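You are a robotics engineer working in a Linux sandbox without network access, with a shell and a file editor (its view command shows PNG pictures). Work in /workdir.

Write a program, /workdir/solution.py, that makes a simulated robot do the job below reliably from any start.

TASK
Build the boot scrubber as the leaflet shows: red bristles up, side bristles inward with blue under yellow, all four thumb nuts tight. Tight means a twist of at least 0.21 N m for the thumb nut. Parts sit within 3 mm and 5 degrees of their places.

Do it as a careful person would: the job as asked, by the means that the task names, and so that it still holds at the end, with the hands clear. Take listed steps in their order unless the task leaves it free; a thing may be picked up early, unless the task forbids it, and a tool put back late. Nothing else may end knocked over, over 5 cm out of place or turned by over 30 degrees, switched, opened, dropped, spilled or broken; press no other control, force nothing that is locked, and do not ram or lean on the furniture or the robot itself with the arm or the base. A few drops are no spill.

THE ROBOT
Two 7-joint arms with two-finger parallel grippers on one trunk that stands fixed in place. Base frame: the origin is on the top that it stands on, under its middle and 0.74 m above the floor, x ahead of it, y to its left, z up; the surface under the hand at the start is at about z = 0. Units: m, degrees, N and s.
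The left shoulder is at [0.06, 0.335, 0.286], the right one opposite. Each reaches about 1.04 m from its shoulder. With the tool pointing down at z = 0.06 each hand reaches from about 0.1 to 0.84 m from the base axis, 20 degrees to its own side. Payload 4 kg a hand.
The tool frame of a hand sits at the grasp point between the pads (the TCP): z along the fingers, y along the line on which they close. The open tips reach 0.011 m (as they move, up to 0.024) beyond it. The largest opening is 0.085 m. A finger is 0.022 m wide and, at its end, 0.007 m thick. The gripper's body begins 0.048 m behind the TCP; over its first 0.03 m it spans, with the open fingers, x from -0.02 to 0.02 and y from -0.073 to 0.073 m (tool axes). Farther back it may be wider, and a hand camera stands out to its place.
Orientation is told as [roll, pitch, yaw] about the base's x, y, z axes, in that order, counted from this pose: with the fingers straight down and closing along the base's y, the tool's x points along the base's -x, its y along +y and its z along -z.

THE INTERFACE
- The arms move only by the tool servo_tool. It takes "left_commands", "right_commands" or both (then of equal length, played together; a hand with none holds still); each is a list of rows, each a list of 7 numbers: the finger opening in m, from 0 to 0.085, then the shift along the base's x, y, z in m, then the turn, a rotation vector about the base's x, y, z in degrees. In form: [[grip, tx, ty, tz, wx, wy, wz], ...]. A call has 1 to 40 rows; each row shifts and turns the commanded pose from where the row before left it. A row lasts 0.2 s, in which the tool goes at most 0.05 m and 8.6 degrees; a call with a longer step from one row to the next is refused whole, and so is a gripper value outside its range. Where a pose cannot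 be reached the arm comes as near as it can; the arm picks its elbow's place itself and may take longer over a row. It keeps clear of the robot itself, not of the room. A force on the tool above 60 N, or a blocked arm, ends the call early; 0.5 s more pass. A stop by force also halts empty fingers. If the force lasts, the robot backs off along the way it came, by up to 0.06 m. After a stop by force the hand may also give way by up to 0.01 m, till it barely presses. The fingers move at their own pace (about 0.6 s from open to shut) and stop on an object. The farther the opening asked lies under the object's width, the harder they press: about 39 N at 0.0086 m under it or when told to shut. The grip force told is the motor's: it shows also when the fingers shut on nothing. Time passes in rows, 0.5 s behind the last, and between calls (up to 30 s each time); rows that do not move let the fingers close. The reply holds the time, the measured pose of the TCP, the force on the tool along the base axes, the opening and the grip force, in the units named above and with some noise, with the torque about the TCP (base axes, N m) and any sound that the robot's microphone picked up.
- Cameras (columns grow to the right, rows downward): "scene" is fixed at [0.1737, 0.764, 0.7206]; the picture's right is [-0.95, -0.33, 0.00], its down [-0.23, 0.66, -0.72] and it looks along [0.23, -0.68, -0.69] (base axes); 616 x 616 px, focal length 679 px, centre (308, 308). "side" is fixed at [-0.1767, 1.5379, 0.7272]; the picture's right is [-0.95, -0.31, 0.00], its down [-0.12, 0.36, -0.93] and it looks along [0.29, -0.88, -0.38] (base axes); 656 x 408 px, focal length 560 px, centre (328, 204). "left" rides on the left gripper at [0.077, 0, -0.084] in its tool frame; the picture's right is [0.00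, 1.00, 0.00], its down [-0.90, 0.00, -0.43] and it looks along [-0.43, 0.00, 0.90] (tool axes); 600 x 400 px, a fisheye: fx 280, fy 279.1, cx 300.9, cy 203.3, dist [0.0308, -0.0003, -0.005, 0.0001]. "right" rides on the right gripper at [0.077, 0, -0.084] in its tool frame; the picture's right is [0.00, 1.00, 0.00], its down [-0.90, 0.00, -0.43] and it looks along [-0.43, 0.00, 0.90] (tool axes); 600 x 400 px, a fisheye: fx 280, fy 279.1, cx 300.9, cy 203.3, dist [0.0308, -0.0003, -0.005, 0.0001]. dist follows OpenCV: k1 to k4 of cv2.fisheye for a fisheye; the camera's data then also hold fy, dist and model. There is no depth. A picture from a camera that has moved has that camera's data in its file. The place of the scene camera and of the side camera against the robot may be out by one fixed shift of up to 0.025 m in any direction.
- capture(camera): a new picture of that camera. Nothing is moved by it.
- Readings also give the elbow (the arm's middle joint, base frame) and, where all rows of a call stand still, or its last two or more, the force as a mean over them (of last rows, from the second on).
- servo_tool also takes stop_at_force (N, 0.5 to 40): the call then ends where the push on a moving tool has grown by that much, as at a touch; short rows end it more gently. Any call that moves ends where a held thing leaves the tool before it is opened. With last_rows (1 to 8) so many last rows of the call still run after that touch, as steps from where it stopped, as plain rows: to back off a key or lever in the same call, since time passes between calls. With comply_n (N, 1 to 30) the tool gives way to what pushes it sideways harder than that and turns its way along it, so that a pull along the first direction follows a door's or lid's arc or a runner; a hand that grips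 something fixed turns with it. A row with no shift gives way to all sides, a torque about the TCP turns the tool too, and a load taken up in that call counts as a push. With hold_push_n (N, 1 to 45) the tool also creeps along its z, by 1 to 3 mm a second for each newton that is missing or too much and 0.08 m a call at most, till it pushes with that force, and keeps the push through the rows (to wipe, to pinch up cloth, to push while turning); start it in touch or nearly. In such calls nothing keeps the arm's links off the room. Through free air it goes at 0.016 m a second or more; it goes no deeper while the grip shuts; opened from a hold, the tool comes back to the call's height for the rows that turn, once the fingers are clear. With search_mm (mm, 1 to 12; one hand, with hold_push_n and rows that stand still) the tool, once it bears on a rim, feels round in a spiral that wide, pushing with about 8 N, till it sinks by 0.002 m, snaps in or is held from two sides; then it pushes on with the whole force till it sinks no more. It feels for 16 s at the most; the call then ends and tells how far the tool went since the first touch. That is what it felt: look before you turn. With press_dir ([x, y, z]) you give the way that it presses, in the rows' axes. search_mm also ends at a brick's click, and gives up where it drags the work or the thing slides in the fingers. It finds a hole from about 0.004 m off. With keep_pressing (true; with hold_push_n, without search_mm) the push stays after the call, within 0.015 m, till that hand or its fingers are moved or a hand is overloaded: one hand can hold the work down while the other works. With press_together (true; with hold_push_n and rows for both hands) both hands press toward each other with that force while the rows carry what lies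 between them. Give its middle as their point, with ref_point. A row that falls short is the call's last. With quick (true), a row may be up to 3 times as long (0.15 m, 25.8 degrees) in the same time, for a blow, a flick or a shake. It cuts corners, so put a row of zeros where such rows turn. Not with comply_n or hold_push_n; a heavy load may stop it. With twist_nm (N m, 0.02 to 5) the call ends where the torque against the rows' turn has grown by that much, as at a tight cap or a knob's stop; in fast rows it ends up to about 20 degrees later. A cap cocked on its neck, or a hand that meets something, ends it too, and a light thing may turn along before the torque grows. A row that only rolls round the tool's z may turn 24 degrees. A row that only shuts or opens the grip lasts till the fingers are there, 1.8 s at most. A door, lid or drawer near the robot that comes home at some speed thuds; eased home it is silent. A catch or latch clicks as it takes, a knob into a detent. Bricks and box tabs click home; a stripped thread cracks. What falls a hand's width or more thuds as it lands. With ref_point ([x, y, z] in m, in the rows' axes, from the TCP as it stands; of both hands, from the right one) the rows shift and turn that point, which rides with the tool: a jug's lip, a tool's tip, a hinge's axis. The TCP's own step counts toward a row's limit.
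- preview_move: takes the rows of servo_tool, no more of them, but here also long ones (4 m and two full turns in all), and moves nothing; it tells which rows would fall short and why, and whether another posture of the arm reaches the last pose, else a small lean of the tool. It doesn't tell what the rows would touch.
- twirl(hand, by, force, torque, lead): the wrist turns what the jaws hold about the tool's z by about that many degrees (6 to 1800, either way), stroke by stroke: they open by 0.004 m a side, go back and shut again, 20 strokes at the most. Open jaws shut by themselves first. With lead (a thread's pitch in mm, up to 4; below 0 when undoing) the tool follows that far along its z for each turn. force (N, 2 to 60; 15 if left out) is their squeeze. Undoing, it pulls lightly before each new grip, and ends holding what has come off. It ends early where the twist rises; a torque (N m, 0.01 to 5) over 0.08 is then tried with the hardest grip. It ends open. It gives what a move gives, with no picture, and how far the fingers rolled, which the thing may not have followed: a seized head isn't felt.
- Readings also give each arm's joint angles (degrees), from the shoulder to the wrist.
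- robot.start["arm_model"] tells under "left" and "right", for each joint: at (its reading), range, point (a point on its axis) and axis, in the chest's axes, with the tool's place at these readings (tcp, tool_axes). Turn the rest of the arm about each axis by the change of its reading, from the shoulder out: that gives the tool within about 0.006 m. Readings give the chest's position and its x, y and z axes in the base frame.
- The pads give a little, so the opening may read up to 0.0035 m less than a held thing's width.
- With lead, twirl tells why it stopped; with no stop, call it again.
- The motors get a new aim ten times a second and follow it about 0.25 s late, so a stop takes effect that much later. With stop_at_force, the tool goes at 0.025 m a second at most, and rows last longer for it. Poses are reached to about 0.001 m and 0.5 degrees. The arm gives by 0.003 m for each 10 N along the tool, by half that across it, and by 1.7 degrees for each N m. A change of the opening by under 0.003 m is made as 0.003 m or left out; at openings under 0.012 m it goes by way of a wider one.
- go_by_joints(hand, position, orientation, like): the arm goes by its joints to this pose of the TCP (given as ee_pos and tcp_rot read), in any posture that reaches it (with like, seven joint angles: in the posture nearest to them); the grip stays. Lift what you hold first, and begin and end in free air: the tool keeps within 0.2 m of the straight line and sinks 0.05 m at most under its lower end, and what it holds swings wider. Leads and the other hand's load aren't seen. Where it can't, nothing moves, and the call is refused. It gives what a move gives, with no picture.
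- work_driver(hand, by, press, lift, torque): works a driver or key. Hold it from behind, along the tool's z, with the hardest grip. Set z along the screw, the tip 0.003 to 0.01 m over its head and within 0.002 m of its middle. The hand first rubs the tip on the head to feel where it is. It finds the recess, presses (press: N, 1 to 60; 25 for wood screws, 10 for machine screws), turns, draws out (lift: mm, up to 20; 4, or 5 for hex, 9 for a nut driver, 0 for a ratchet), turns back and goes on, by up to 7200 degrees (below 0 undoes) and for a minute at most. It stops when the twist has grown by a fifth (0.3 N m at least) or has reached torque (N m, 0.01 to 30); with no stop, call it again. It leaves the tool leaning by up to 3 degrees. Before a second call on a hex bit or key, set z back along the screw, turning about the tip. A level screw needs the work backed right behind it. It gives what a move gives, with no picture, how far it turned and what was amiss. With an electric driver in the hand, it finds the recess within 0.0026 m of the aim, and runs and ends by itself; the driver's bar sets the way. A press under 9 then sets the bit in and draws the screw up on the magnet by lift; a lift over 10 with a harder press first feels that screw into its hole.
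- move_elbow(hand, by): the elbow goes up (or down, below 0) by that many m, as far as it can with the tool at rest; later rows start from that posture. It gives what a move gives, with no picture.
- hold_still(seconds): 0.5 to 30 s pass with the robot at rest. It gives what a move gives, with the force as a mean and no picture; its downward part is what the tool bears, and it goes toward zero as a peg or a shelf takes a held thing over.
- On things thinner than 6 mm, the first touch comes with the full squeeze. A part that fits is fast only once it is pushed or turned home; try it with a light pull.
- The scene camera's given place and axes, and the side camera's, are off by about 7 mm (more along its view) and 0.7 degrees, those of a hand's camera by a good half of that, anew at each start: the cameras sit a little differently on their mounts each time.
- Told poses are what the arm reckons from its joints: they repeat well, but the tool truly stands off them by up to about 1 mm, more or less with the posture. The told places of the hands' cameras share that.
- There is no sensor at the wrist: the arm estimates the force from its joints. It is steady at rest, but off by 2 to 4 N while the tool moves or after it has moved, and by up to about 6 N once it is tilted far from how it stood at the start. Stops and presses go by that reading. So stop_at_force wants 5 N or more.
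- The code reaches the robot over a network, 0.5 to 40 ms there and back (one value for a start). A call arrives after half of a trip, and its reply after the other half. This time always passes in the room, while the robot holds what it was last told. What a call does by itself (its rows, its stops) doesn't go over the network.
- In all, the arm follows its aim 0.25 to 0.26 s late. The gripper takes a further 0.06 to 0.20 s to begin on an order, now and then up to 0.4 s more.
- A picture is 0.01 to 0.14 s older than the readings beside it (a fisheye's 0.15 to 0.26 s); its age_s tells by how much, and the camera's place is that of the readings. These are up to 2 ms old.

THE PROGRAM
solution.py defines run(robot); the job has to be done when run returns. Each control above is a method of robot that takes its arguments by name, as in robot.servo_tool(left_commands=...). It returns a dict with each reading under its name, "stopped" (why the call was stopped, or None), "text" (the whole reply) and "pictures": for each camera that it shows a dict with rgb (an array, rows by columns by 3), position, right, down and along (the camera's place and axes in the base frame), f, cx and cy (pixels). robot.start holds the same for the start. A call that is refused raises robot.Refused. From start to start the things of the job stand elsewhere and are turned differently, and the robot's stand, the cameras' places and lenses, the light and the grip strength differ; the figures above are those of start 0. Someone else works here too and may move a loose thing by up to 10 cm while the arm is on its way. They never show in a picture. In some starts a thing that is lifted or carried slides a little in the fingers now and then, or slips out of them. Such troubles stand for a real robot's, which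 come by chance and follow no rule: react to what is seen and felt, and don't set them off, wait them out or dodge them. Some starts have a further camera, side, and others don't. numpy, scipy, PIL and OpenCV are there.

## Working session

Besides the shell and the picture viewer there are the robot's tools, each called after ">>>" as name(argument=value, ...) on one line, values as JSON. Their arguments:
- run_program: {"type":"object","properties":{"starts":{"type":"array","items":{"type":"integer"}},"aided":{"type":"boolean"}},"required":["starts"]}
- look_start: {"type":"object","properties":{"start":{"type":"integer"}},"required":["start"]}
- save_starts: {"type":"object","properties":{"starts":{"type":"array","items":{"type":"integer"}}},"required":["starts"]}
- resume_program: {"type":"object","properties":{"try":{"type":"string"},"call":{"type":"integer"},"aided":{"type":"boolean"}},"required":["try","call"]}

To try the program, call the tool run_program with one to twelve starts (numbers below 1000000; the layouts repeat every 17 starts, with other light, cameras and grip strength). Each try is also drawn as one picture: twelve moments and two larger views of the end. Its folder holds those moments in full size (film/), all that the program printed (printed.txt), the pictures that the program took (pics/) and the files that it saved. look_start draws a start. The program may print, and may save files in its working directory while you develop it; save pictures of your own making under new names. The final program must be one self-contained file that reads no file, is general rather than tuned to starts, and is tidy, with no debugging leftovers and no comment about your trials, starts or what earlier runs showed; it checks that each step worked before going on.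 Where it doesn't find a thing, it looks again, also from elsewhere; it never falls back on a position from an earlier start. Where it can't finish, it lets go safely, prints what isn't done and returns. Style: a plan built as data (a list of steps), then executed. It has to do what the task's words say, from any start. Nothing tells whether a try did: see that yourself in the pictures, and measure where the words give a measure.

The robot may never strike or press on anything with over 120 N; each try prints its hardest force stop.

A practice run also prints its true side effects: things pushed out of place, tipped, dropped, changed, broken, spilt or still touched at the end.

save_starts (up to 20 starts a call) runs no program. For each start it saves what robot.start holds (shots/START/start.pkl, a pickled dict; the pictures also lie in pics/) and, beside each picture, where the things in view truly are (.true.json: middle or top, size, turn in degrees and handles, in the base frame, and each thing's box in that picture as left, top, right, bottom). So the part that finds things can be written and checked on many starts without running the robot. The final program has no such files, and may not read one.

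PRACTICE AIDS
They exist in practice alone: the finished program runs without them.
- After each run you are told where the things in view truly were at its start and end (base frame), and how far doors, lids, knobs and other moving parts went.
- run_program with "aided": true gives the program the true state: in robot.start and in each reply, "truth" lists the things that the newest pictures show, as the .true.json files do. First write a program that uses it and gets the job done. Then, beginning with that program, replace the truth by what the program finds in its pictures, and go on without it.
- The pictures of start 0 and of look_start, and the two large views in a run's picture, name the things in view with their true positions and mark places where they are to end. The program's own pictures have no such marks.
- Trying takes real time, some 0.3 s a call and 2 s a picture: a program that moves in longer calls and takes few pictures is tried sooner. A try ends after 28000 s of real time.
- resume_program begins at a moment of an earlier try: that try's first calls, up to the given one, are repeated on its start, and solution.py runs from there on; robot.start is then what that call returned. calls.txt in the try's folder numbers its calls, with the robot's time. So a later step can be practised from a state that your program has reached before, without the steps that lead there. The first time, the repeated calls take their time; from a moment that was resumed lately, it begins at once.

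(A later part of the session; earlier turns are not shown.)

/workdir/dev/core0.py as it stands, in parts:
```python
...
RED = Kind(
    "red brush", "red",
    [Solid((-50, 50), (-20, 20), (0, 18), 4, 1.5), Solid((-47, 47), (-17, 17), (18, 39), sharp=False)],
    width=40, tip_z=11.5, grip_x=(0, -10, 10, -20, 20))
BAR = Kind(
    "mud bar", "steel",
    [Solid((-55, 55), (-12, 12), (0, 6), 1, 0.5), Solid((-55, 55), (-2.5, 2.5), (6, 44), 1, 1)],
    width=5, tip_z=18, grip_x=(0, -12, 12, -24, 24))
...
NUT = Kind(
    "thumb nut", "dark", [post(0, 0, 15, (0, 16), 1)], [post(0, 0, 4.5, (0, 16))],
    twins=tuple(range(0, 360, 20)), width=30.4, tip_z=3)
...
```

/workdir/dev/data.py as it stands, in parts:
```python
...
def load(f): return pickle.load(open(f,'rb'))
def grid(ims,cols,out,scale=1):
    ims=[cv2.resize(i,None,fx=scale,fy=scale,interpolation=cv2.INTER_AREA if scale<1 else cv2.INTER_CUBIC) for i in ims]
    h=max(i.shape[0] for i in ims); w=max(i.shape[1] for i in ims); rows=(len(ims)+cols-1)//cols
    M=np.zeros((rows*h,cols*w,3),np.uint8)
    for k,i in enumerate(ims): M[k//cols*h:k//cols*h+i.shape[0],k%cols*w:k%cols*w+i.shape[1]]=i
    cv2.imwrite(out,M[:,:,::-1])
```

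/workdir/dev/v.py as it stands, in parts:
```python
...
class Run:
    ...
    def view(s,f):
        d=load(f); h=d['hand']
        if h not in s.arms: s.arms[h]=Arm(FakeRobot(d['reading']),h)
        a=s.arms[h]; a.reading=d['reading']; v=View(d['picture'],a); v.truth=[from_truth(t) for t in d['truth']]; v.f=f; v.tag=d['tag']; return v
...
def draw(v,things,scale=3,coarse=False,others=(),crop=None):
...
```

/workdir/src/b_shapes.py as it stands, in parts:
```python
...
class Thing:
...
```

View /workdir/dev/a.png

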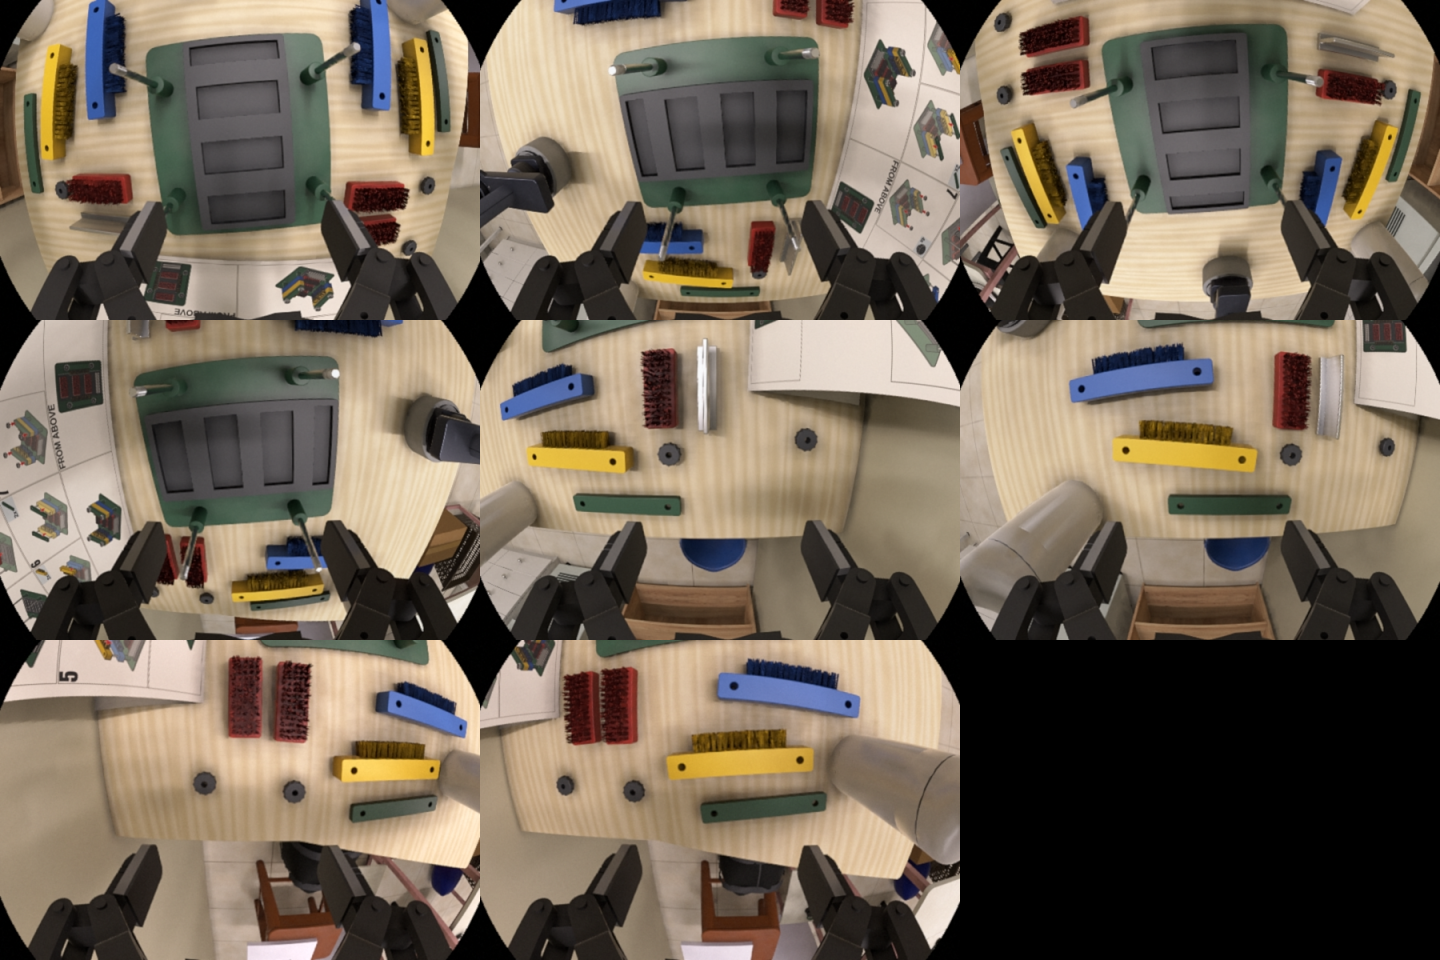

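```bash
cd /workdir; cat > dev/lay.py <<'E'
import json,glob,numpy as np
for s in range(17):
    T={}
    for f in glob.glob(f'shots/{s}/**/*.true.json',recursive=True):
        d=json.load(open(f)); d=d['things'] if isinstance(d,dict) and 'things' in d else d
        for t in d: T[(t['name'],tuple(np.round(t['centre'],2)))]=t
    o=''
    for k,t in sorted(T.items()):
        if k[0] in('leaflet','boot scrubber base','mud bar'): o+=f" {k[0][:4]} {np.round(np.array(t['centre'][:2])*1000).astype(int)} {t['yaw']}"
    P=np.array([t['centre'] for k,t in T.items() if k[0]!='leaflet'])*1000
    print(s,len(T),o,P.min(0)[:2],P.max(0)[:2])
E
python3 dev/lay.py; cat runs/010_start4/log.txt | head -60 | cut -c1-200
```

```text
0 16  boot [302  44] -90.0 leaf [626 106] -90.0 mud  [ 487 -156] -93.0 [ 200. -332.] [548. 406.]
1 16  boot [336   7] -88.0 leaf [625  48] -91.0 mud  [ 496 -226] -96.0 [ 235. -377.] [552. 353.]
2 16  boot [314  51] -93.0 leaf [569  -7] -90.0 mud  [ 428 -148] -85.0 [ 174. -299.] [497. 418.]
3 16  boot [333   3] -91.0 leaf [624 -36] -91.0 mud  [ 494 -201] -96.0 [ 225. -348.] [551. 374.]
4 16  boot [304  51] -85.0 leaf [574  42] -92.0 mud  [ 433 -161] -90.0 [ 172. -322.] [564. 395.]
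5 16  boot [315  44] -94.0 leaf [627  51] -90.0 mud  [ 499 -179] -85.0 [ 227. -322.] [569. 383.]
6 16  boot [294  44] -97.0 leaf [572   3] -91.0 mud  [ 432 -167] -85.0 [ 203. -332.] [505. 424.]
7 16  boot [270  46] -83.0 leaf [574  45] -90.0 mud  [ 449 -180] -84.0 [ 211. -338.] [505. 420.]
8 16  boot [236  38] -85.0 leaf [572  13] -91.0 mud  [ 435 -112] -81.0 [ 201. -317.] [459. 421.]
9 16  boot [292  45] -87.0 leaf [569  24] -91.0 mud  [ 442 -177] -95.0 [ 205. -343.] [543. 429.]
10 16  boot [327  42] -96.0 leaf [620 -38] -89.0 mud  [ 493 -165] -86.0 [ 231. -325.] [540. 424.]
11 16  boot [303  41] -94.0 leaf [631  16] -90.0 mud  [ 501 -108] -100.0 [ 207. -331.] [513. 393.]
12 16  boot [300  41] -94.0 leaf [619  45] -90.0 mud  [ 495 -158] -101.0 [ 264. -342.] [592. 431.]
13 16  boot [276  44] -86.0 leaf [574  45] -90.0 mud  [ 456 -141] -87.0 [ 183. -319.] [506. 404.]
14 16  boot [327  58] -89.0 leaf [574  45] -90.0 mud  [ 440 -147] -85.0 [ 180. -300.] [453. 391.]
15 16  boot [337  38] -87.0 leaf [624  45] -90.0 mud  [ 503 -180] -96.0 [ 224. -320.] [604. 413.]
16 16  boot [332  44] -91.0 leaf [628  60] -90.0 mud  [ 506 -125] -92.0 [ 265. -312.] [584. 418.]
  base    3 t=2.5 [336.3  51.3 198.9] yaw -0 j7 134 sw 313 el 0.6321 w 85.2 F [ 0.1 -0.9 -0.5]  
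  base    9 t=7.2 [304.   64.1 215.4] yaw -90 j7 40 sw 212 el 0.6639 w 85.2 F [ 1.8 -2.4  0.4]  
  base    16 t=11.5 [317.5  51.  216.2] yaw 180 j7 -38 sw 124 el 0.6539 w 85.2 F [ 0.9 -1.7  0.1]  
  base    22 t=15.8 [304.6  37.1 216.3] yaw 90 j7 -116 sw 33 el 0.6361 w 85.2 F [ 0.6 -1.4 -0.7]  
  side    30 t=22.5 [ 450.8 -248.4  208.9] yaw -90 j7 96 sw 262 el 0.6829 w 85.2 F [ 0.6 -1.  -0.8]  
  side    35 t=25.3 [ 259.4 -248.2  209.3] yaw -90 j7 74 sw 254 el 0.703 w 85.2 F [ 1.2 -0.7  0.6]  
  base    52 t=41.4 [336.8  52.  200.1] yaw 0 j7 133 sw 38 el 0.6549 w 85.2 F [-1.  -0.9 -0.3]  
  base    57 t=46.1 [304.5  38.4 215.8] yaw 90 j7 37 sw 140 el 0.6899 w 85.2 F [ 1.  -1.4  0.4]  
  base    62 t=50.4 [316.3  50.7 215.7] yaw -180 j7 -45 sw 228 el 0.691 w 85.2 F [-0.6 -1.3  0.9]  
  base    67 t=54.6 [304.5  64.  215.6] yaw -90 j7 -131 sw 318 el 0.6949 w 85.2 F [ 0.7 -2.2  0.7]  
  side    74 t=61.3 [451.2 349.5 210.2] yaw 90 j7 104 sw 84 el 0.6871 w 85.2 F [ 0.4 -2.4 -0.9]  
  side    78 t=64.2 [260.  350.4 209.6] yaw 90 j7 105 sw 78 el 0.704 w 85.2 F [ 1.5 -2.2 -0.5]  
red brush 0 [0.389, 0.254, 0.02] -92.0 0 [0.0, 0.039]
   cost 26.3 pen 1.6 pick 17.7 clr 1.5 op 50 place 7.0 clr 4.8
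  hover   90 t=74.3 [388.7 250.3 120.6] yaw -92 j7 -112 sw 289 el 0.6758 w 50.4 F [-0.8 -0.9 -0.1]  
  down    96 t=79.0 [388.4 251.2  36.6] yaw -92 j7 -114 sw 289 el 0.6359 w 50.4 F [-0.1 -1.4  0. ]  
  closed  100 t=81.6 [388.5 251.1  36.7] yaw -92 j7 -114 sw 289 el 0.6359 w 40.0 F [-0.4 -1.3  2.9] in hand [ 0.6 -0.7 16.9] dyaw -0 tilt 0 z [0.0, 0.039] 
  lift    101 t=82.3 [387.9 250.5  66.8] yaw -92 j7 -113 sw 289 el 0.6532 w 40.0 F [-0.8 -1.3  0.2] in hand [ 0.  -0.1 18. ] dyaw -0 tilt 0 z [0.03, 0.069] 
  high    103 t=83.5 [388.1 251.2 200. ] yaw -92 j7 -111 sw 289 el 0.6962 w 40.0 F [-0.4 -0.6 -0.7] in hand [ 0.4 -0.3 17.2] dyaw -0 tilt 0 z [0.163, 0.202] 
  carried 109 t=89.4 [396.4  62.   74.6] yaw 95 j7 35 sw 129 el 0.63 w 40.0 F [ 0.   0.2 -1.6] in hand [-0.6  0.5 17.7] dyaw 0 tilt 0 z [0.037, 0.077] 
  pre     113 t=91.0 [397.2  62.   63.6] yaw 95 j7 34 sw 130 el 0.625 w 40.0 F [-0.2  0.2 -0.7] in hand [-0.4  0.5 17.7] dyaw 0 tilt 1 z [0.026, 0.066] 
   off [-0.4 -0.9  1.7]
  pre     117 t=92.7 [396.3  60.6  65.2] yaw 95 j7 33 sw 130 el 0.6259 w 40.0 F [ 0.1 -0.3 -1.7] in hand [ 0.2  0.6 17.4] dyaw 0 tilt 1 z [0.028, 0.068] 
  in      119 t=94.4 [396.7  61.2  48.2] yaw 95 j7 33 sw 130 el 0.617 w 40.0 F [-0.6 -0.8  0.6] in hand [-0.2 -0.1 17.3] dyaw 0 tilt 1 z [0.011, 0.051] stopped in row 5 (left hand): the force on the t
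   above seat -0.4
   ends [0.396, 0.059, 0.031] 95.0 0 [0.011, 0.05]
red brush 0 [0.375, -0.16, 0.02] -90.0 0 [0.0, 0.039]
   cost 8.4 pen 0.0 pick 1.4 clr 9.5 op 64 place 7.1 clr 4.7
  hover   134 t=108.1 [ 374.9 -159.4  118.9] yaw -90 j7 68 sw 241 el 0.6739 w 64.4 F [ 0.3 -1.  -1. ]  
  down    140 t=113.1 [ 375.1 -159.5   34.2] yaw -90 j7 72 sw 242 el 0.6331 w 64.0 F [ 0.7 -1.2  0.9]  
  closed  143 t=115.7 [ 374.7 -159.7   34.4] yaw -90 j7 72 sw 241 el 0.6339 w 40.0 F [ 0.7 -1.4  1. ] in hand [-0.3  0.3 14.4] dyaw -0 tilt 0 z [0.0, 0.039] 
  lift    145 t=116.4 [ 374.9 -159.9   65. ] yaw -90 j7 72 sw 241 el 0.6499 w 40.0 F [ 0.  -1.4  0.7] in hand [-0.1  0.1 15. ] dyaw -0 tilt 0 z [0.03, 0.07] 
  high    146 t=117.8 [ 374.4 -159.8  199.6] yaw -90 j7 66 sw 241 el 0.6941 w 40.0 F [ 0.5 -0.5  0.2] in hand [-1.2 -0.4 14.6] dyaw -0 tilt 0 z [0.165, 0.205] 
  carried 149 t=120.4 [327.2  53.3  73.8] yaw -85 j7 44 sw 220 el 0.619 w 40.0 F [ 1.6 -0.9 -0.2] in hand [-0.3 -0.3 14.8] dyaw 0 tilt 0 z [0.039, 0.079] 
  pre     153 t=122.0 [326.9  52.7  62.3] yaw -85 j7 45 sw 219 el 0.6121 w 40.0 F [ 0.4 -1.2 -0.5] in hand [-0.6  0.1 15.3] dyaw 0 tilt 1 z [0.027, 0.067] 
   off [-0.1  1.   0.7]
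  in      155 t=123.6 [327.3  53.7  45.1] yaw -85 j7 45 sw 219 el 0.6041 w 40.0 F [-1.6 -3.2  7.8] in hand [-0.7 -0.4 14.1] dyaw 0 tilt 0 z [0.011, 0.05] 
   above seat -0.2
   ends [0.327, 0.053, 0.031] -85.0 0 [0.011, 0.05]
red brush 0 [0.447, 0.25, 0.02] -90.0 0 [0.0, 0.039]
   cost 7.7 pen 0.0 pick 0.8 clr 14.2 op 64 place 7.0 clr 4.7
  hover   174 t=138.0 [447.1 249.4 119.4] yaw 90 j7 66 sw 102 el 0.659 w 64.0 F [ 1.2 -1.8 -0.8]  
   MOVED red brush [0.447, 0.25, 0.02] -90.0 -> [0.445, 0.313, 0.02] -90.0 0
  down    180 t=142.7 [446.2 249.9  34.2] yaw 90 j7 60 sw 102 el 0.6199 w 64.0 F [ 0.1 -1.3  1.6]  
   TROUBLE moved/hit
  trouble 183 t=143.4 [446.2 249.9  34.2] yaw 90 j7 60 sw 102 el 0.6199 w 64.0 F [ 0.1 -1.2  1.6]  
  trouble 186 t=145.7 [446.1 249.9  34.2] yaw 90 j7 60 sw 102 el 0.6199 w 64.0 F [ 0.  -1.2  1.6]  
red brush 1 [0.445, 0.313, 0.02] -90.0 0 [0.0, 0.039]
   cost 7.8 pen 0.0 pick 0.9 clr 23.2 op 64 place 7.0 clr 4.7
  hover   195 t=153.0 [445.1 313.2 119.5] yaw 90 j7 75 sw 93 el 0.6621 w 64.0 F [-0.4 -0.9 -0.9]  
  down    201 t=157.7 [445.  312.9  33.6] yaw 90 j7 70 sw 93 el 0.622 w 64.0 F [ 0.5 -0.7 -0.5]  
  closed  206 t=159.8 [445.1 312.9  33.6] yaw 90 j7 70 sw 93 el 0.622 w 40.0 F [ 0.4 -1.  -0.8] in hand [-1.1  0.1 13.6] dyaw -180 tilt 0 z [0.0, 0.039] 
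  lift    207 t=160.5 [444.9 313.1  63.4] yaw 90 j7 72 sw 93 el 0.638 w 40.0 F [-0.2 -1.4 -0.7] in hand [-1.  -0.1 14.4] dyaw -180 tilt 0 z [0.03, 0.069] 
  high    209 t=161.8 [444.3 313.2 200.4] yaw 90 j7 79 sw 93 el 0.6841 w 40.0 F [ 1.3 -0.6 -0.6] in hand [-0.9  0.3 14.4] dyaw -180 tilt 0 z [0.167, 0.206] 
  carried 213 t=165.1 [257.6  46.3  73.9] yaw 95 j7 6 sw 151 el 0.6501 w 40.0 F [-1.2 -1.6 -1.1] in hand [-1.7  0.4 13.9] dyaw 180 tilt 0 z [0.04, 0.079] 
  pre     218 t=166.7 [257.5  47.5  62.1] yaw 95 j7 5 sw 150 el 0.645 w 40.0 F [-0.9 -1.5 -0.9] in hand [-1.5  0.3 14.1] dyaw 180 tilt 0 z [0.028, 0.068] 
   off [ 0.2 -2.1 -0.3]
  pre     221 t=168.4 [257.8  45.5  61.5] yaw 95 j7 5 sw 150 el 0.644 w 40.0 F [-0.9 -2.3 -1.4] in hand [-1.5 -0.4 14.5] dyaw 180 tilt 0 z [0.027, 0.067] 
  in      223 t=169.9 [257.9  45.6  51.5] yaw 95 j7 4 sw 151 el 0.6398 w 40.0 F [0.2 0.3 0.9] in hand [-1.4 -0.2 14.5] dyaw -180 tilt 0 z [0.018, 0.057] stopped in row 5 (left hand): the force on the 
   above seat 6.4
```

```bash
cd /workdir; for d in runs/009_start* runs/010_start*; do grep -n -B3 -A5 "left the tool\|TROUBLE.*left" $d/log.txt | grep -v "^--" | cut -c1-190 | sed "s|^|${d: -7} |"; done | grep -v "cost\|hover" | head -90
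```

```text
_start2 98-  down    373 t=240.4 [ 205.4 -199.9   32. ] yaw -178 j7 11 sw 154 el 0.6239 w 76.0 F [ 1.3 -0.6  1.8]  
_start2 99-  closed  378 t=242.9 [ 205.4 -200.1   31.9] yaw -178 j7 11 sw 154 el 0.6242 w 52.1 F [ 1.  -0.8  1.3] in hand [-11.9  -0.7  22. ] dyaw -90 tilt 0 z [0.0, 0.032] 
_start2 100-  lift    379 t=243.6 [ 205.8 -200.2   62. ] yaw -178 j7 8 sw 154 el 0.645 w 52.1 F [ 1.1 -0.3 -0.9] in hand [-12.7  -0.8  21.3] dyaw -90 tilt 0 z [0.03, 0.063] 
_start2 101:   TROUBLE the right arm didn't get to its goal (stopped in row 4 (right hand): the held thing left the tool; the commanded pose is now the measured one)
_start2 102:  trouble 382 t=245.1 [ 205.6 -200.3  199.5] yaw -178 j7 -14 sw 154 el 0.701 w 34.9 F [1.6 0.1 1.5] in hand [106.   11.1 152.9] dyaw 50 tilt 177 z [-0.001, 0.036] stopped in row 4 (right
_start2 103-  trouble 386 t=247.2 [ 205.7 -200.2  199.5] yaw -178 j7 -14 sw 154 el 0.701 w 0.0 F [ 1.7 -0.1  1.3] in hand [106.1   9.9 155. ] dyaw 49 tilt 180 z [0.0, 0.032] 
_start2 104-yellow brush 1 [0.246, -0.209, 0.016] -129.0 180 [0.0, 0.032]
_start2 107-  down    404 t=258.4 [ 252.3 -213.    31.9] yaw 141 j7 8 sw 131 el 0.621 w 76.0 F [1.3 0.7 1.4]  
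start13 113-  closed  403 t=286.0 [239.3 311.9  32. ] yaw -178 j7 23 sw 186 el 0.623 w 52.0 F [ 2.3 -0.3 -0.3] in hand [-13.    0.3  22.4] dyaw 90 tilt 0 z [0.0, 0.032] 
start13 114-  lift    404 t=286.7 [238.6 311.5  62.3] yaw -178 j7 19 sw 186 el 0.645 w 52.0 F [ 1.2  0.8 -1.6] in hand [-13.2  -0.2  22.7] dyaw 90 tilt 0 z [0.03, 0.062] 
start13 115-  high    406 t=288.1 [238.4 312.  198.9] yaw -178 j7 3 sw 186 el 0.7011 w 52.0 F [ 1.   1.8 -2.2] in hand [-13.1   0.3  22.3] dyaw 90 tilt 0 z [0.167, 0.199] 
start13 116:   TROUBLE the left arm didn't get to its goal (stopped in row 6 (left hand): the held thing left the tool; the commanded pose is now the measured one)
start13 117:  trouble 408 t=289.8 [282.8 154.2 200.2] yaw -176 j7 -15 sw 211 el 0.6819 w 0.0 F [ 1.3  0.6 -0.1] in hand [ 37.6 -65.3 183.4] dyaw 90 tilt 0 z [0.0, 0.032] stopped in row 6 (left hand)
start13 118-  trouble 411 t=292.0 [282.8 154.2 200.1] yaw -176 j7 -15 sw 211 el 0.6819 w 0.0 F [ 1.5  0.5 -0.6] in hand [ 37.5 -65.6 183.2] dyaw 90 tilt 0 z [0.0, 0.032] 
start13 119-yellow brush 1 [0.245, 0.217, 0.016] -86.0 0 [0.0, 0.032]
start15 70-  down    252 t=191.3 [ 317.5 -140.6   30.3] yaw -178 j7 -4 sw 145 el 0.6368 w 76.0 F [ 0.2 -1.   0.3]  
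start15 71-  closed  257 t=193.9 [ 317.5 -140.8   30.3] yaw -178 j7 -4 sw 145 el 0.6361 w 52.0 F [-0.1 -0.9  0.4] in hand [-36.6   0.9  14.3] dyaw -90 tilt 0 z [0.0, 0.032] 
start15 72-  lift    258 t=194.6 [ 317.2 -140.8   60.8] yaw -178 j7 -8 sw 145 el 0.6541 w 52.4 F [-0.3 -2.6  0.3] in hand [-37.3   1.8  42.8] dyaw -91 tilt 2 z [0.0, 0.036] 
start15 73:   TROUBLE the right arm didn't get to its goal (stopped in row 1 (right hand): the held thing left the tool; the commanded pose is now the measured one)
start15 74:  trouble 259 t=195.1 [ 317.2 -141.    77.9] yaw -178 j7 -10 sw 145 el 0.6629 w 15.6 F [ 0.4 -3.   0. ] in hand [-38.4   3.6  61.9] dyaw -91 tilt 0 z [0.0, 0.032] stopped in row 1 (right 
start15 75-  trouble 263 t=197.4 [ 317.3 -141.    77.6] yaw -178 j7 -10 sw 145 el 0.6621 w 0.0 F [ 0.2 -2.6  0. ] in hand [-38.5   3.6  61.6] dyaw -91 tilt 0 z [0.0, 0.032] 
start15 76-blue brush 1 [0.279, -0.146, 0.016] 91.0 0 [0.0, 0.032]
start15 79-  down    278 t=209.2 [ 315.5 -144.7   30.1] yaw -179 j7 -4 sw 145 el 0.638 w 76.0 F [-0.9 -2.3  1.6]  
_start5 44-  down    181 t=138.2 [503.7 232.7  34.7] yaw 94 j7 76 sw 107 el 0.6031 w 50.0 F [ 1.4 -0.8  1.5]  
_start5 45-  closed  184 t=140.2 [503.8 232.8  34.7] yaw 94 j7 76 sw 107 el 0.6031 w 40.0 F [ 0.8 -0.3  1.4] in hand [ 0.8 -0.2 14.7] dyaw -180 tilt 0 z [0.0, 0.039] 
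_start5 46:   TROUBLE the left arm didn't get to its goal (stopped in row 1 (left hand): the held thing left the tool; the commanded pose is now the measured one)
_start5 47:  trouble 185 t=141.3 [504.3 233.   64.3] yaw 94 j7 76 sw 107 el 0.6189 w 11.6 F [ 0.  -1.1 -0.1] in hand [ 1.8  2.4 44.3] dyaw -179 tilt 0 z [0.0, 0.039] stopped in row 1 (left hand): th
_start5 48-  trouble 187 t=142.4 [504.2 232.9  64.7] yaw 94 j7 76 sw 107 el 0.6189 w 0.0 F [ 0.  -1.3 -0.1] in hand [ 1.7  2.3 44.7] dyaw -179 tilt 0 z [0.0, 0.039] 
_start5 49-red brush 1 [0.502, 0.231, 0.02] -85.0 0 [0.0, 0.039]
_start5 52-   MOVED red brush [0.502, 0.231, 0.02] -85.0 -> [0.417, 0.221, 0.02] -85.0 0
_start6 70-  down    256 t=186.8 [ 244.5 -145.5   31.2] yaw -178 j7 0 sw 142 el 0.6399 w 76.3 F [-2.7  0.9  1. ]  
_start6 71-  closed  259 t=188.9 [ 244.5 -145.5   31.1] yaw -178 j7 0 sw 142 el 0.6399 w 52.1 F [-2.4  1.1  1. ] in hand [-0.4 -0.6 15.3] dyaw -90 tilt 0 z [0.0, 0.032] 
_start6 72-  lift    261 t=189.6 [ 244.4 -146.    61.5] yaw -178 j7 -5 sw 142 el 0.659 w 52.3 F [-2.1  2.5 -2.1] in hand [ 3.6  3.1 45.4] dyaw -90 tilt 0 z [0.0, 0.032] 
_start6 73:   TROUBLE the right arm didn't get to its goal (stopped in row 1 (right hand): the held thing left the tool; the commanded pose is now the measured one)
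_start6 74:  trouble 261 t=190.1 [ 244.9 -145.8   70.4] yaw -178 j7 -7 sw 142 el 0.6641 w 26.4 F [-1.5  0.7 -0.6] in hand [ 4.4  3.3 54.3] dyaw -90 tilt 0 z [0.0, 0.032] stopped in row 1 (right hand
_start6 75-  trouble 265 t=192.4 [ 244.8 -145.8   70.4] yaw -178 j7 -7 sw 142 el 0.6641 w 0.0 F [-1.4  0.8  0. ] in hand [ 4.5  3.2 54.3] dyaw -90 tilt 0 z [0.0, 0.032] 
_start6 76-blue brush 1 [0.242, -0.149, 0.016] 92.0 0 [0.0, 0.032]
_start6 79-  down    283 t=204.1 [ 244.5 -148.5   30.4] yaw -178 j7 0 sw 142 el 0.6401 w 76.1 F [-2.4  2.2  0.9]  
_start8 46-  closed  170 t=125.7 [446.7 251.3  34.8] yaw 90 j7 10 sw 102 el 0.3929 w 40.0 F [2.2 1.2 0.8] in hand [ 1.3 -0.3 14.8] dyaw -180 tilt 0 z [0.0, 0.039] 
_start8 47-  lift    171 t=126.4 [447.1 251.1  64.7] yaw 90 j7 11 sw 102 el 0.4149 w 40.0 F [ 0.7  1.4 -1.3] in hand [ 1.1  0.1 14.7] dyaw -180 tilt 0 z [0.03, 0.069] 
_start8 48-  high    172 t=127.9 [447.  250.9 200.2] yaw 90 j7 19 sw 102 el 0.4949 w 40.0 F [ 0.5  1.7 -2.5] in hand [ 0.9  0.  15.2] dyaw -180 tilt 0 z [0.165, 0.204] 
_start8 49:   TROUBLE the left arm didn't get to its goal (fell short)
_start8 50-  trouble 176 t=130.7 [217.7  57.8 200.4] yaw 95 j7 -15 sw 155 el 0.6489 w 40.0 F [-1.   1.1  0.4] in hand [ 1.8 -0.2 15.4] dyaw -180 tilt 0 z [0.166, 0.205] 
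_start8 51-  trouble 179 t=133.0 [217.8  57.9 200.4] yaw 95 j7 -15 sw 155 el 0.6489 w 40.0 F [-1.   1.2  0.6] in hand [ 1.9 -0.  15.4] dyaw -180 tilt 0 z [0.166, 0.205] 
_start8 52-   MOVED red brush [0.218, 0.056, 0.185] -85.0 -> [0.049, 0.051, 0.02] -63.0 0
_start8 53-red brush 1 [0.049, 0.051, 0.02] -63.0 0 [0.0, 0.039]
_start8 55:   TROUBLE the left arm didn't get to its goal (fell short)
_start8 56-  trouble 188 t=138.9 [177.   54.9 215.9] yaw 100 j7 -19 sw 168 el 0.6749 w 64.0 F [ 0.7  1.1 -2.1]  
_start8 57-  trouble 192 t=141.2 [177.1  54.9 215.7] yaw 100 j7 -19 sw 168 el 0.674 w 64.0 F [ 0.7  1.1 -1.8]  
_start8 58-red brush 2 [0.049, 0.051, 0.02] -63.0 0 [0.0, 0.039]
_start8 60:   TROUBLE the left arm didn't get to its goal (fell short)
_start8 61-  trouble 202 t=147.6 [163.1  54.  218.2] yaw 102 j7 -18 sw 172 el 0.6839 w 64.0 F [-0.1  1.2 -1.3]  
_start8 62-  trouble 206 t=149.9 [163.4  53.8 218.2] yaw 102 j7 -18 sw 172 el 0.684 w 64.0 F [ 0.   1.3 -1.3]  
_start8 63-mud bar 0 [0.435, -0.112, 0.022] -81.0 0 [0.0, 0.044]
_start8 184-thumb nut 2 [0.149, -0.213, 0.008] 77.0 180 [0.0, 0.016]
_start8 187:   TROUBLE the left arm didn't get to its goal (fell short)
_start8 188-  trouble 627 t=406.1 [ 148.5 -212.8  159.1] yaw 97 j7 11 sw 177 el 0.6071 w 54.4 F [ 1.3 -0.2 -1.2]  
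_start8 189-  trouble 631 t=408.4 [ 148.6 -212.6  159.5] yaw 97 j7 11 sw 177 el 0.6071 w 54.4 F [ 1.3  0.4 -0.9]  
_start8 190-thumb nut 0 [0.149, -0.213, 0.008] 77.0 180 [0.0, 0.016]
_start8 193:   TROUBLE the left arm didn't get to its goal (fell short)
_start8 194-  trouble 638 t=413.2 [ 148.9 -213.   160. ] yaw 97 j7 10 sw 178 el 0.6071 w 54.4 F [1.2 1.  0.2]  
_start8 195-  trouble 641 t=415.6 [ 148.8 -212.8  160.1] yaw 97 j7 10 sw 178 el 0.6071 w 54.4 F [1.2 1.3 0. ]  
_start8 196-thumb nut 1 [0.149, -0.213, 0.008] 77.0 180 [0.0, 0.016]
_start8 199:   TROUBLE the left arm didn't get to its goal (fell short)
_start8 200-  trouble 649 t=420.8 [ 149.4 -212.7  157.1] yaw 97 j7 12 sw 178 el 0.6069 w 54.4 F [-0.6  0.4  0.9]  
_start8 201-  trouble 653 t=423.1 [ 149.3 -212.7  157.4] yaw 97 j7 12 sw 177 el 0.6072 w 54.4 F [-0.5  0.5  1. ]  
_start8 202-thumb nut 2 [0.149, -0.213, 0.008] 77.0 180 [0.0, 0.016]
_start8 205:   TROUBLE the left arm didn't get to its goal (fell short)
_start8 206-  trouble 661 t=428.4 [ 148.7 -213.1  160.3] yaw 97 j7 11 sw 177 el 0.608 w 54.4 F [-0.2  0.4 -0.2]  
_start8 207-  trouble 664 t=430.7 [ 148.7 -213.2  160.2] yaw 97 j7 11 sw 177 el 0.608 w 54.4 F [-0.1  0.5 -0.4]  
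_start8 208-thumb nut 0 [0.381, 0.358, 0.008] -72.0 0 [0.0, 0.016]
_start9 43-  down    179 t=144.4 [440.9 247.   34.1] yaw 92 j7 64 sw 105 el 0.623 w 64.0 F [-0.7  0.5  2.5]  
_start9 44-  closed  183 t=146.8 [440.7 246.9  34.3] yaw 92 j7 64 sw 105 el 0.623 w 40.0 F [-0.6  1.   1.5] in hand [-0.  -0.3 14.3] dyaw -180 tilt 0 z [0.0, 0.039] 
_start9 45-  lift    184 t=147.6 [441.4 246.9  64.8] yaw 92 j7 64 sw 105 el 0.639 w 39.2 F [-0.8 -0.3  0.1] in hand [-0.9 -1.6 43.8] dyaw -178 tilt 2 z [0.0, 0.042] 
_start9 46:   TROUBLE the left arm didn't get to its goal (stopped in row 1 (left hand): the held thing left the tool; the commanded pose is now the measured one)
_start9 47:  trouble 185 t=148.2 [441.1 246.3  72.9] yaw 92 j7 65 sw 105 el 0.6432 w 0.0 F [-1.2 -1.1 -1.1] in hand [ 0.6 -2.8 52.9] dyaw -178 tilt 0 z [0.0, 0.039] stopped in row 1 (left hand): the
_start9 48-  trouble 188 t=150.4 [441.2 246.4  72.8] yaw 92 j7 65 sw 105 el 0.6432 w 0.0 F [-1.2 -1.3 -0.9] in hand [ 0.7 -2.8 52.8] dyaw -178 tilt 0 z [0.0, 0.039] 
_start9 49-red brush 1 [0.444, 0.246, 0.02] -86.0 0 [0.0, 0.039]
_start9 52-  down    207 t=163.0 [443.4 256.   33.9] yaw 94 j7 62 sw 106 el 0.622 w 64.5 F [-0.7  0.3  2.6]  
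_start9 116-  closed  397 t=293.5 [ 278.5 -195.3   30.6] yaw -177 j7 15 sw 154 el 0.636 w 52.1 F [-0.8  1.5  3.3] in hand [-0.5  0.5 14.8] dyaw -90 tilt 0 z [0.0, 0.032] 
_start9 117-  lift    398 t=294.2 [ 277.9 -195.5   61.5] yaw -177 j7 10 sw 154 el 0.654 w 52.1 F [ 0.  -0.2 -0.3] in hand [ 0.1  0.4 14.6] dyaw -90 tilt 0 z [0.031, 0.063] 
_start9 118-  high    400 t=295.6 [ 278.3 -195.8  199.5] yaw -177 j7 -15 sw 154 el 0.7029 w 52.1 F [-1.   1.3 -1.2] in hand [-0.3  0.  14.7] dyaw -90 tilt 0 z [0.169, 0.201] 
_start9 119:   TROUBLE the right arm didn't get to its goal (stopped in row 6 (right hand): the held thing left the tool; the commanded pose is now the measured one)
_start9 120:  trouble 402 t=297.1 [298.9 -36.  197.6] yaw -177 j7 -25 sw 136 el 0.672 w 0.0 F [ 0.2 -0.1  0.3] in hand [  5.9 100.1 183.1] dyaw -101 tilt 0 z [0.0, 0.032] stopped in row 6 (right han
_start9 121-  trouble 407 t=299.4 [299.  -36.1 197.9] yaw -177 j7 -25 sw 136 el 0.6719 w 0.0 F [-0.7 -0.3  0.6] in hand [  5.8 100.6 183. ] dyaw -101 tilt 0 z [0.0, 0.032] 
_start9 122-yellow brush 2 [0.285, -0.138, 0.016] 82.0 0 [0.0, 0.032]
_start9 125-  down    424 t=310.9 [ 325.9 -143.2   31.3] yaw 172 j7 3 sw 145 el 0.602 w 76.4 F [-0.3  1.2 -1.4]  
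```

```bash
cd /workdir; cat > dev/t1.py <<'E'
from dev.v import *
rows=sum([pickle.load(open(f'dev/det{i}.pkl','rb')) for i in (0,1)],[])
ims=[]
for k,n in ((NUT,6),(BAR,3),(RED,3)):
    bad=sorted([r for r in rows if r['k']==k.name and r['hit'] and r['e']>8 and r['s']>0.5 and not (r['z']>3 and r['e']<60)],key=lambda r:-r['m']*min(r['c'],.7))[:n]
    for r in bad:
        v=Run('').view(r['f']); ims.append(draw(v,[Thing(k,r['p'])],2,crop=(150,130))); print(r['f'],r['p'][:3,3],r['m'],r['c'])
miss=[t for t in rows if t['k']=='mud bar' and not t['hit'] and t['s']>.85 and t['r']<1 and not any(r['k']=='mud bar' and r['hit'] and r['f']==t['f'] and r['e']<5 and r['a']<4 for r in rows)]
for t in miss:
    v=Run('').view(t['f']); ims.append(draw(v,[Thing(BAR,t['p'])],2,crop=(150,130))); print(t['f'],t['r'])
grid(ims,6,'dev/a.png',0.85)
E
python3 -m dev.t1
```

```text
runs/010_start9/p055_hover_yellow.pkl [ 163.14 -462.03   -0.01] 0.9649122807017544 0.9021357
runs/010_start14/p047_hover_yellow.pkl [ 183.65 -430.41   -0.  ] 0.9491525423728814 0.9365025
runs/010_start11/p080_hover_dark.pkl [ 310.94 -550.     -0.04] 0.9482758620689655 0.99238116
runs/010_start5/p067_hover_green.pkl [ 202.09 -499.67   -0.01] 0.9310344827586207 0.9960161
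runs/010_start8/p049_hover_yellow.pkl [ 176.99 -466.87    0.01] 0.8983050847457628 0.970216
runs/010_start8/p060_hover_green.pkl [ 190.56 -509.91    0.02] 0.8793103448275862 0.9899398
runs/010_start12/p012_side.pkl [548.79 199.63  -0.01] 0.703125 0.97114736
runs/010_start12/p012_side.pkl [548.78 199.53  -0.01] 0.6875 0.9708541
runs/010_start12/p012_side.pkl [548.78 199.53  -0.01] 0.6875 0.97087294
runs/010_start14/p001_base.pkl [395.76 221.91  -0.  ] 0.8809523809523809 0.69448054
runs/010_start14/p014_hover_red.pkl [397.2  283.78   0.03] 0.8157894736842105 0.74243456
runs/010_start12/p013_side.pkl [467.23 224.49   0.03] 0.8148148148148148 0.9547117
runs/010_start4/p035_hover_steel.pkl 0.3571241515000384
runs/010_start6/p014_hover_red.pkl 0.41496587569372767
runs/010_start14/p025_hover_red.pkl 0.3886369566660506
runs/010_start14/p008_base.pkl 0.7968586550672055
runs/009_start2/p024_hover_red.pkl 0.4703392846337197
runs/010_start9/p035_hover_steel.pkl 0.36314724080279287
```

View /workdir/dev/a.png

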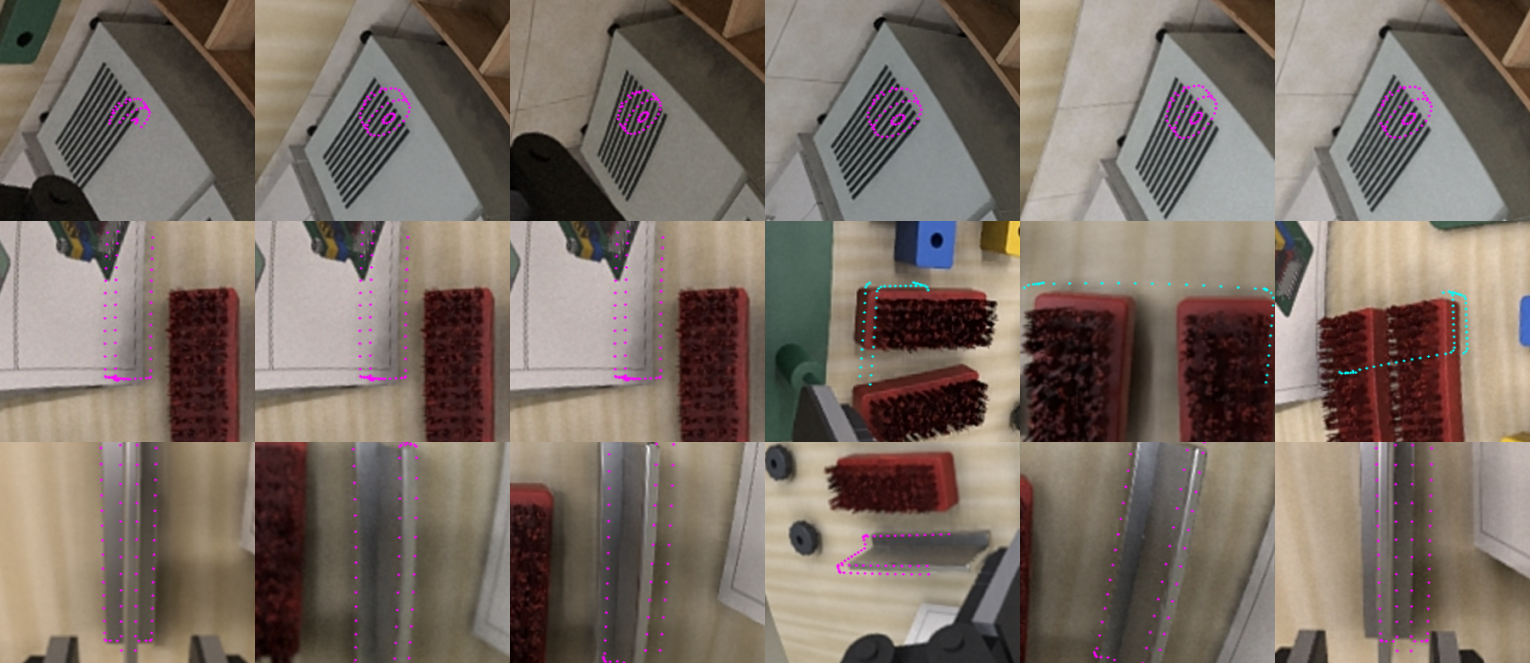

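```bash
cd /workdir; for d in runs/00[5-8]_start0; do echo == $d; ls $d | head -12 | tr '\n' ' '; echo; cat $d/log.txt 2>/dev/null | cut -c1-330 | tail -14; tail -12 $d/printed.txt | cut -c1-420; done | head -70
```

```text
== runs/005_start0
calls.txt film film.png g0.pkl g0.png g1.pkl g1.png g2.pkl g2.png g3.pkl g3.png g4.pkl 
right_tcp_rot: [0.0, 0.0, -90.0]
right_ft_force: [0.0, -1.4, -0.3]
right_wrist_torque: [0.16, 0.07, 0.02]
right_grip_width: 0.0
right_grip_force: 28.8
right_joint angles: [9.7, 40.1, 14.2, 111.9, -18.3, 30.1, 107.1]
right_elbow: [0.3289, -0.29, 0.6071]
right joints allow a turn about the tool's z of: [330.0, -150.0]
chest position: [0.0001, -0.0002, 0.286]
chest axes: [[1.0, 0.0, 0.0], [0.0, 1.0, 0.0], [0.0, 0.0, 1.0]]
stopped in row 15 (right hand): the force on the tool changed by as much as was asked; the commanded pose now lies on the row's line, as far along as the tool got
 right t 91.6 cmd [ 0.48 -0.33  0.2 ] pos [0.4797, -0.3303, 0.2004] [0.2, 0.0, -90.0] F [0.3, -0.8, -0.7] T [0.14, 0.2, 0.14] w 0.0 28.4 stop None
== runs/006_start0
blue0.pkl blue0.png blue1.pkl blue1.png blue2.pkl blue2.png blue3.pkl blue3.png blue4.pkl blue4.png blue5.pkl blue5.png 
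: [[1.0, 0.0, 0.0], [0.0, 1.0, 0.0], [0.0, 0.0, 1.0]]
fingers rolled: 720.0
strokes: 5
[('fingers rolled', 720.0)]
[{'name': 'thumb nut', 'centre': [0.347, 0.23, 0.008], 'size': [0.031, 0.031, 0.016], 'yaw': -129.0, 'tilt': 0, 'foot_top_z': [0.0, 0.016]}, {'name': 'thumb nut', 'centre': [0.453, 0.406, 0.008], 'size': [0.031, 0.031, 0.016], 'yaw': -86.0, 'tilt': 0, 'foot_top_z': [0.0, 0.016]}, {'name': 'thumb nut', 'centre': [0.229, -0.049, 0
twirl right t 324.0 cmd [ 0.23   -0.0486  0.1584] pos [0.2293, -0.0486, 0.1522] [0.5, -0.6, -148.9] F [-1.4, 0.7, -0.4] T [0.16, -0.06, -0.1] w 0.0452 0.0 stop the twist at the wrist rose to the torque asked for
: [[1.0, 0.0, 0.0], [0.0, 1.0, 0.0], [0.0, 0.0, 1.0]]
fingers rolled: 629.0
strokes: 6
stopped: the twist at the wrist rose to the torque asked for
[('fingers rolled', 629.0)]
[{'name': 'thumb nut', 'centre': [0.347, 0.23, 0.008], 'size': [0.031, 0.031, 0.016], 'yaw': -129.0, 'tilt': 0, 'foot_top_z': [0.0, 0.016]}, {'name': 'thumb nut', 'centre': [0.453, 0.406, 0.008], 'size': [0.031, 0.031, 0.016], 'yaw': -86.0, 'tilt': 0, 'foot_top_z': [0.0, 0.016]}, {'name': 'thumb nut', 'centre': [0.229, -0.049, 0
 right t 325.4 cmd [ 0.2293 -0.0486  0.1522] pos [0.2293, -0.0486, 0.1522] [0.5, -0.6, -148.9] F [-1.3, 0.6, -0.4] T [0.17, -0.05, -0.11] w 0.0452 0.1 stop None
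 right t 326.5 cmd [ 0.2293 -0.0486  0.22  ] pos [0.2294, -0.0491, 0.2206] [0.5, -0.6, -148.9] F [0.2, -0.3, -0.6] T [0.01, 0.26, -0.09] w 0.0452 0.1 stop None
== runs/007_start0
calls.txt film film.png log.txt pics printed.txt solution.py 
step 165 193.2 [0.23, -0.0482, 0.1535] [-0.9, 0.3, 50.9] 103.7 F [-0.7, -0.7, -0.3] Tz -0.01 0.0307 39.0 [([0.23, -0.049, 0.135], 163.0), ([0.302, 0.044, 0.071], -90.0)]  ]
step 169 194.3 [0.23, -0.0482, 0.1535] [-0.9, 0.3, 48.8] 101.9 F [-0.2, -0.1, -0.4] Tz 0.02 0.0307 38.4 [([0.23, -0.049, 0.135], 161.0), ([0.302, 0.044, 0.071], -90.0)]  ]
step 174 195.5 [0.23, -0.0482, 0.1535] [-0.9, 0.3, 46.8] 100.2 F [-1.3, -0.6, 0.0] Tz 0.07 0.0307 38.6 [([0.23, -0.049, 0.135], 159.0), ([0.302, 0.044, 0.071], -90.0)]  ]
step 177 196.6 [0.23, -0.0482, 0.1535] [-0.9, 0.3, 44.8] 98.6 F [0.2, -0.7, 0.0] Tz 0.02 0.0307 39.3 [([0.23, -0.049, 0.135], 157.0), ([0.302, 0.044, 0.071], -90.0)]  ]
step 181 197.7 [0.23, -0.0482, 0.1534] [-0.9, 0.3, 42.7] 96.8 F [-0.3, -0.2, 0.2] Tz 0.02 0.0307 38.4 [([0.23, -0.049, 0.135], 155.0), ([0.302, 0.044, 0.071], -90.0)]  ]
step 184 198.8 [0.23, -0.0482, 0.1534] [-0.9, 0.3, 40.9] 95.4 F [0.7, 0.2, -0.1] Tz 0.08 0.0307 39.2 [([0.23, -0.049, 0.135], 153.0), ([0.302, 0.044, 0.071], -90.0)]  ]
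step 187 199.9 [0.23, -0.0482, 0.1534] [-0.9, 0.3, 38.8] 93.6 F [-0.4, 0.4, 0.2] Tz 0.03 0.0307 38.7 [([0.23, -0.049, 0.135], 151.0), ([0.302, 0.044, 0.071], -90.0)]  ]
step 190 201.1 [0.2301, -0.0482, 0.1534] [-0.9, 0.3, 34.7] 90.3 F [-0.2, 0.0, 0.0] Tz 0.06 0.0307 38.4 [([0.23, -0.049, 0.135], 147.0), ([0.302, 0.044, 0.071], -90.0)]  ]
step 194 202.2 [0.2301, -0.0483, 0.1534] [-0.9, 0.3, 30.8] 87.1 F [0.2, -0.6, 0.1] Tz 0.05 0.0307 38.9 [([0.23, -0.049, 0.135], 143.0), ([0.302, 0.044, 0.071], -90.0)]  ]
step 197 203.3 [0.2301, -0.0483, 0.1534] [-0.9, 0.3, 26.8] 83.4 F [0.7, -1.1, -0.7] Tz 0.03 0.0307 39.0 [([0.23, -0.049, 0.135], 139.0), ([0.302, 0.044, 0.071], -90.0)]  ]
step 201 204.4 [0.2302, -0.0483, 0.1534] [-0.9, 0.3, 22.7] 80.1 F [-0.5, -0.4, 0.5] Tz -0.04 0.0307 38.8 [([0.23, -0.049, 0.135], 135.0), ([0.302, 0.044, 0.071], -90.0)]  ]
step 205 205.6 [0.2302, -0.0483, 0.1534] [-0.9, 0.3, 18.9] 77.0 F [-0.3, -0.7, -0.2] Tz 0.0 0.0307 39.8 [([0.23, -0.049, 0.135], 131.0), ([0.302, 0.044, 0.071], -90.0)]  ]
step 209 206.7 [0.2302, -0.0484, 0.1533] [-0.9, 0.3, 14.9] 73.8 F [-0.2, 0.3, -0.6] Tz 0.09 0.0307 38.5 [([0.23, -0.049, 0.135], 127.0), ([0.302, 0.044, 0.071], -90.0)]  ]
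open 211 208.0 [0.2302, -0.0483, 0.1534] [-0.9, 0.3, 14.9] 73.8 F [-0.1, 0.2, -0.5] Tz 0.06 0.0405 0.1 [([0.23, -0.049, 0.135], 127.0), ([0.302, 0.044, 0.071], -90.0)]  ]
== runs/008_start0
calls.txt film film.png log.txt pics printed.txt solution.py 
step 294 225.5 0.1512 [-0.4, -0.4, -92.2] -2.6 0.6629 F [-3.3, -0.5, 0.7] Tz 0.06 0.03 [(0.132, -106.0), (0.071, -90.0)]  
step 298 226.6 0.1511 [-0.2, -0.2, -95.4] -5.1 0.665 F [-0.9, 0.3, -0.2] Tz 0.45 0.03 [(0.132, -109.0), (0.071, -90.0)]  
step 302 227.8 0.1511 [-0.2, -0.1, -98.2] -7.3 0.6659 F [-0.3, -0.2, 0.7] Tz 0.48 0.03 [(0.132, -111.0), (0.071, -90.0)]  
step 306 228.9 0.1511 [-0.2, -0.1, -101.1] -9.5 0.668 F [0.0, -0.5, -0.4] Tz 0.12 0.03 [(0.132, -113.0), (0.071, -90.0)]  
step 310 230.0 0.151 [-0.2, 0.0, -103.9] -11.6 0.669 F [0.8, -0.8, -0.8] Tz 0.43 0.0305 [(0.132, -115.0), (0.071, -90.0)]  
step 314 231.1 0.1511 [-0.2, 0.0, -107.0] -14.1 0.6699 F [1.3, -0.1, -0.4] Tz 0.04 0.0305 [(0.132, -118.0), (0.071, -90.0)]  
step 318 232.3 0.151 [0.0, -0.2, -110.2] -16.8 0.6711 F [-0.6, 0.2, 0.7] Tz 0.37 0.0307 [(0.132, -118.0), (0.071, -90.0)]  
step 321 233.4 0.151 [-0.1, -0.2, -113.2] -19.1 0.672 F [-0.1, -0.3, 0.8] Tz 0.4 0.0307 [(0.132, -118.0), (0.071, -90.0)]  
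step 325 234.5 0.1509 [-0.1, -0.1, -116.4] -21.5 0.6731 F [0.6, -0.6, 1.8] Tz 0.41 0.0307 [(0.132, -118.0), (0.071, -90.0)]  
step 330 235.6 0.1509 [-0.1, -0.1, -119.4] -23.8 0.673 F [0.8, -0.4, -0.3] Tz -0.03 0.0307 [(0.132, -118.0), (0.071, -90.0)]  
step 334 236.8 0.1508 [-0.2, -0.1, -122.3] -26.1 0.674 F [0.2, -0.6, -0.2] Tz 0.3 0.0307 [(0.132, -119.0), (0.071, -90.0)]  
step 338 237.9 0.1509 [-0.2, -0.1, -125.4] -28.5 0.6749 F [1.0, -1.4, 0.4] Tz 0.14 0.0307 [(0.132, -119.0), (0.071, -90.0)]  
step 344 239.0 0.1508 [-0.2, -0.1, -128.8] -31.3 0.676 F [0.8, -0.5, -0.6] Tz -0.16 0.0305 [(0.132, -119.0), (0.071, -90.0)]  
open 346 240.3 0.1508 [-0.2, -0.1, -128.9] -31.3 0.676 F [0.1, -0.3, -0.4] Tz -0.03 0.0405 [(0.132, -119.0), (0.071, -90.0)]  
```

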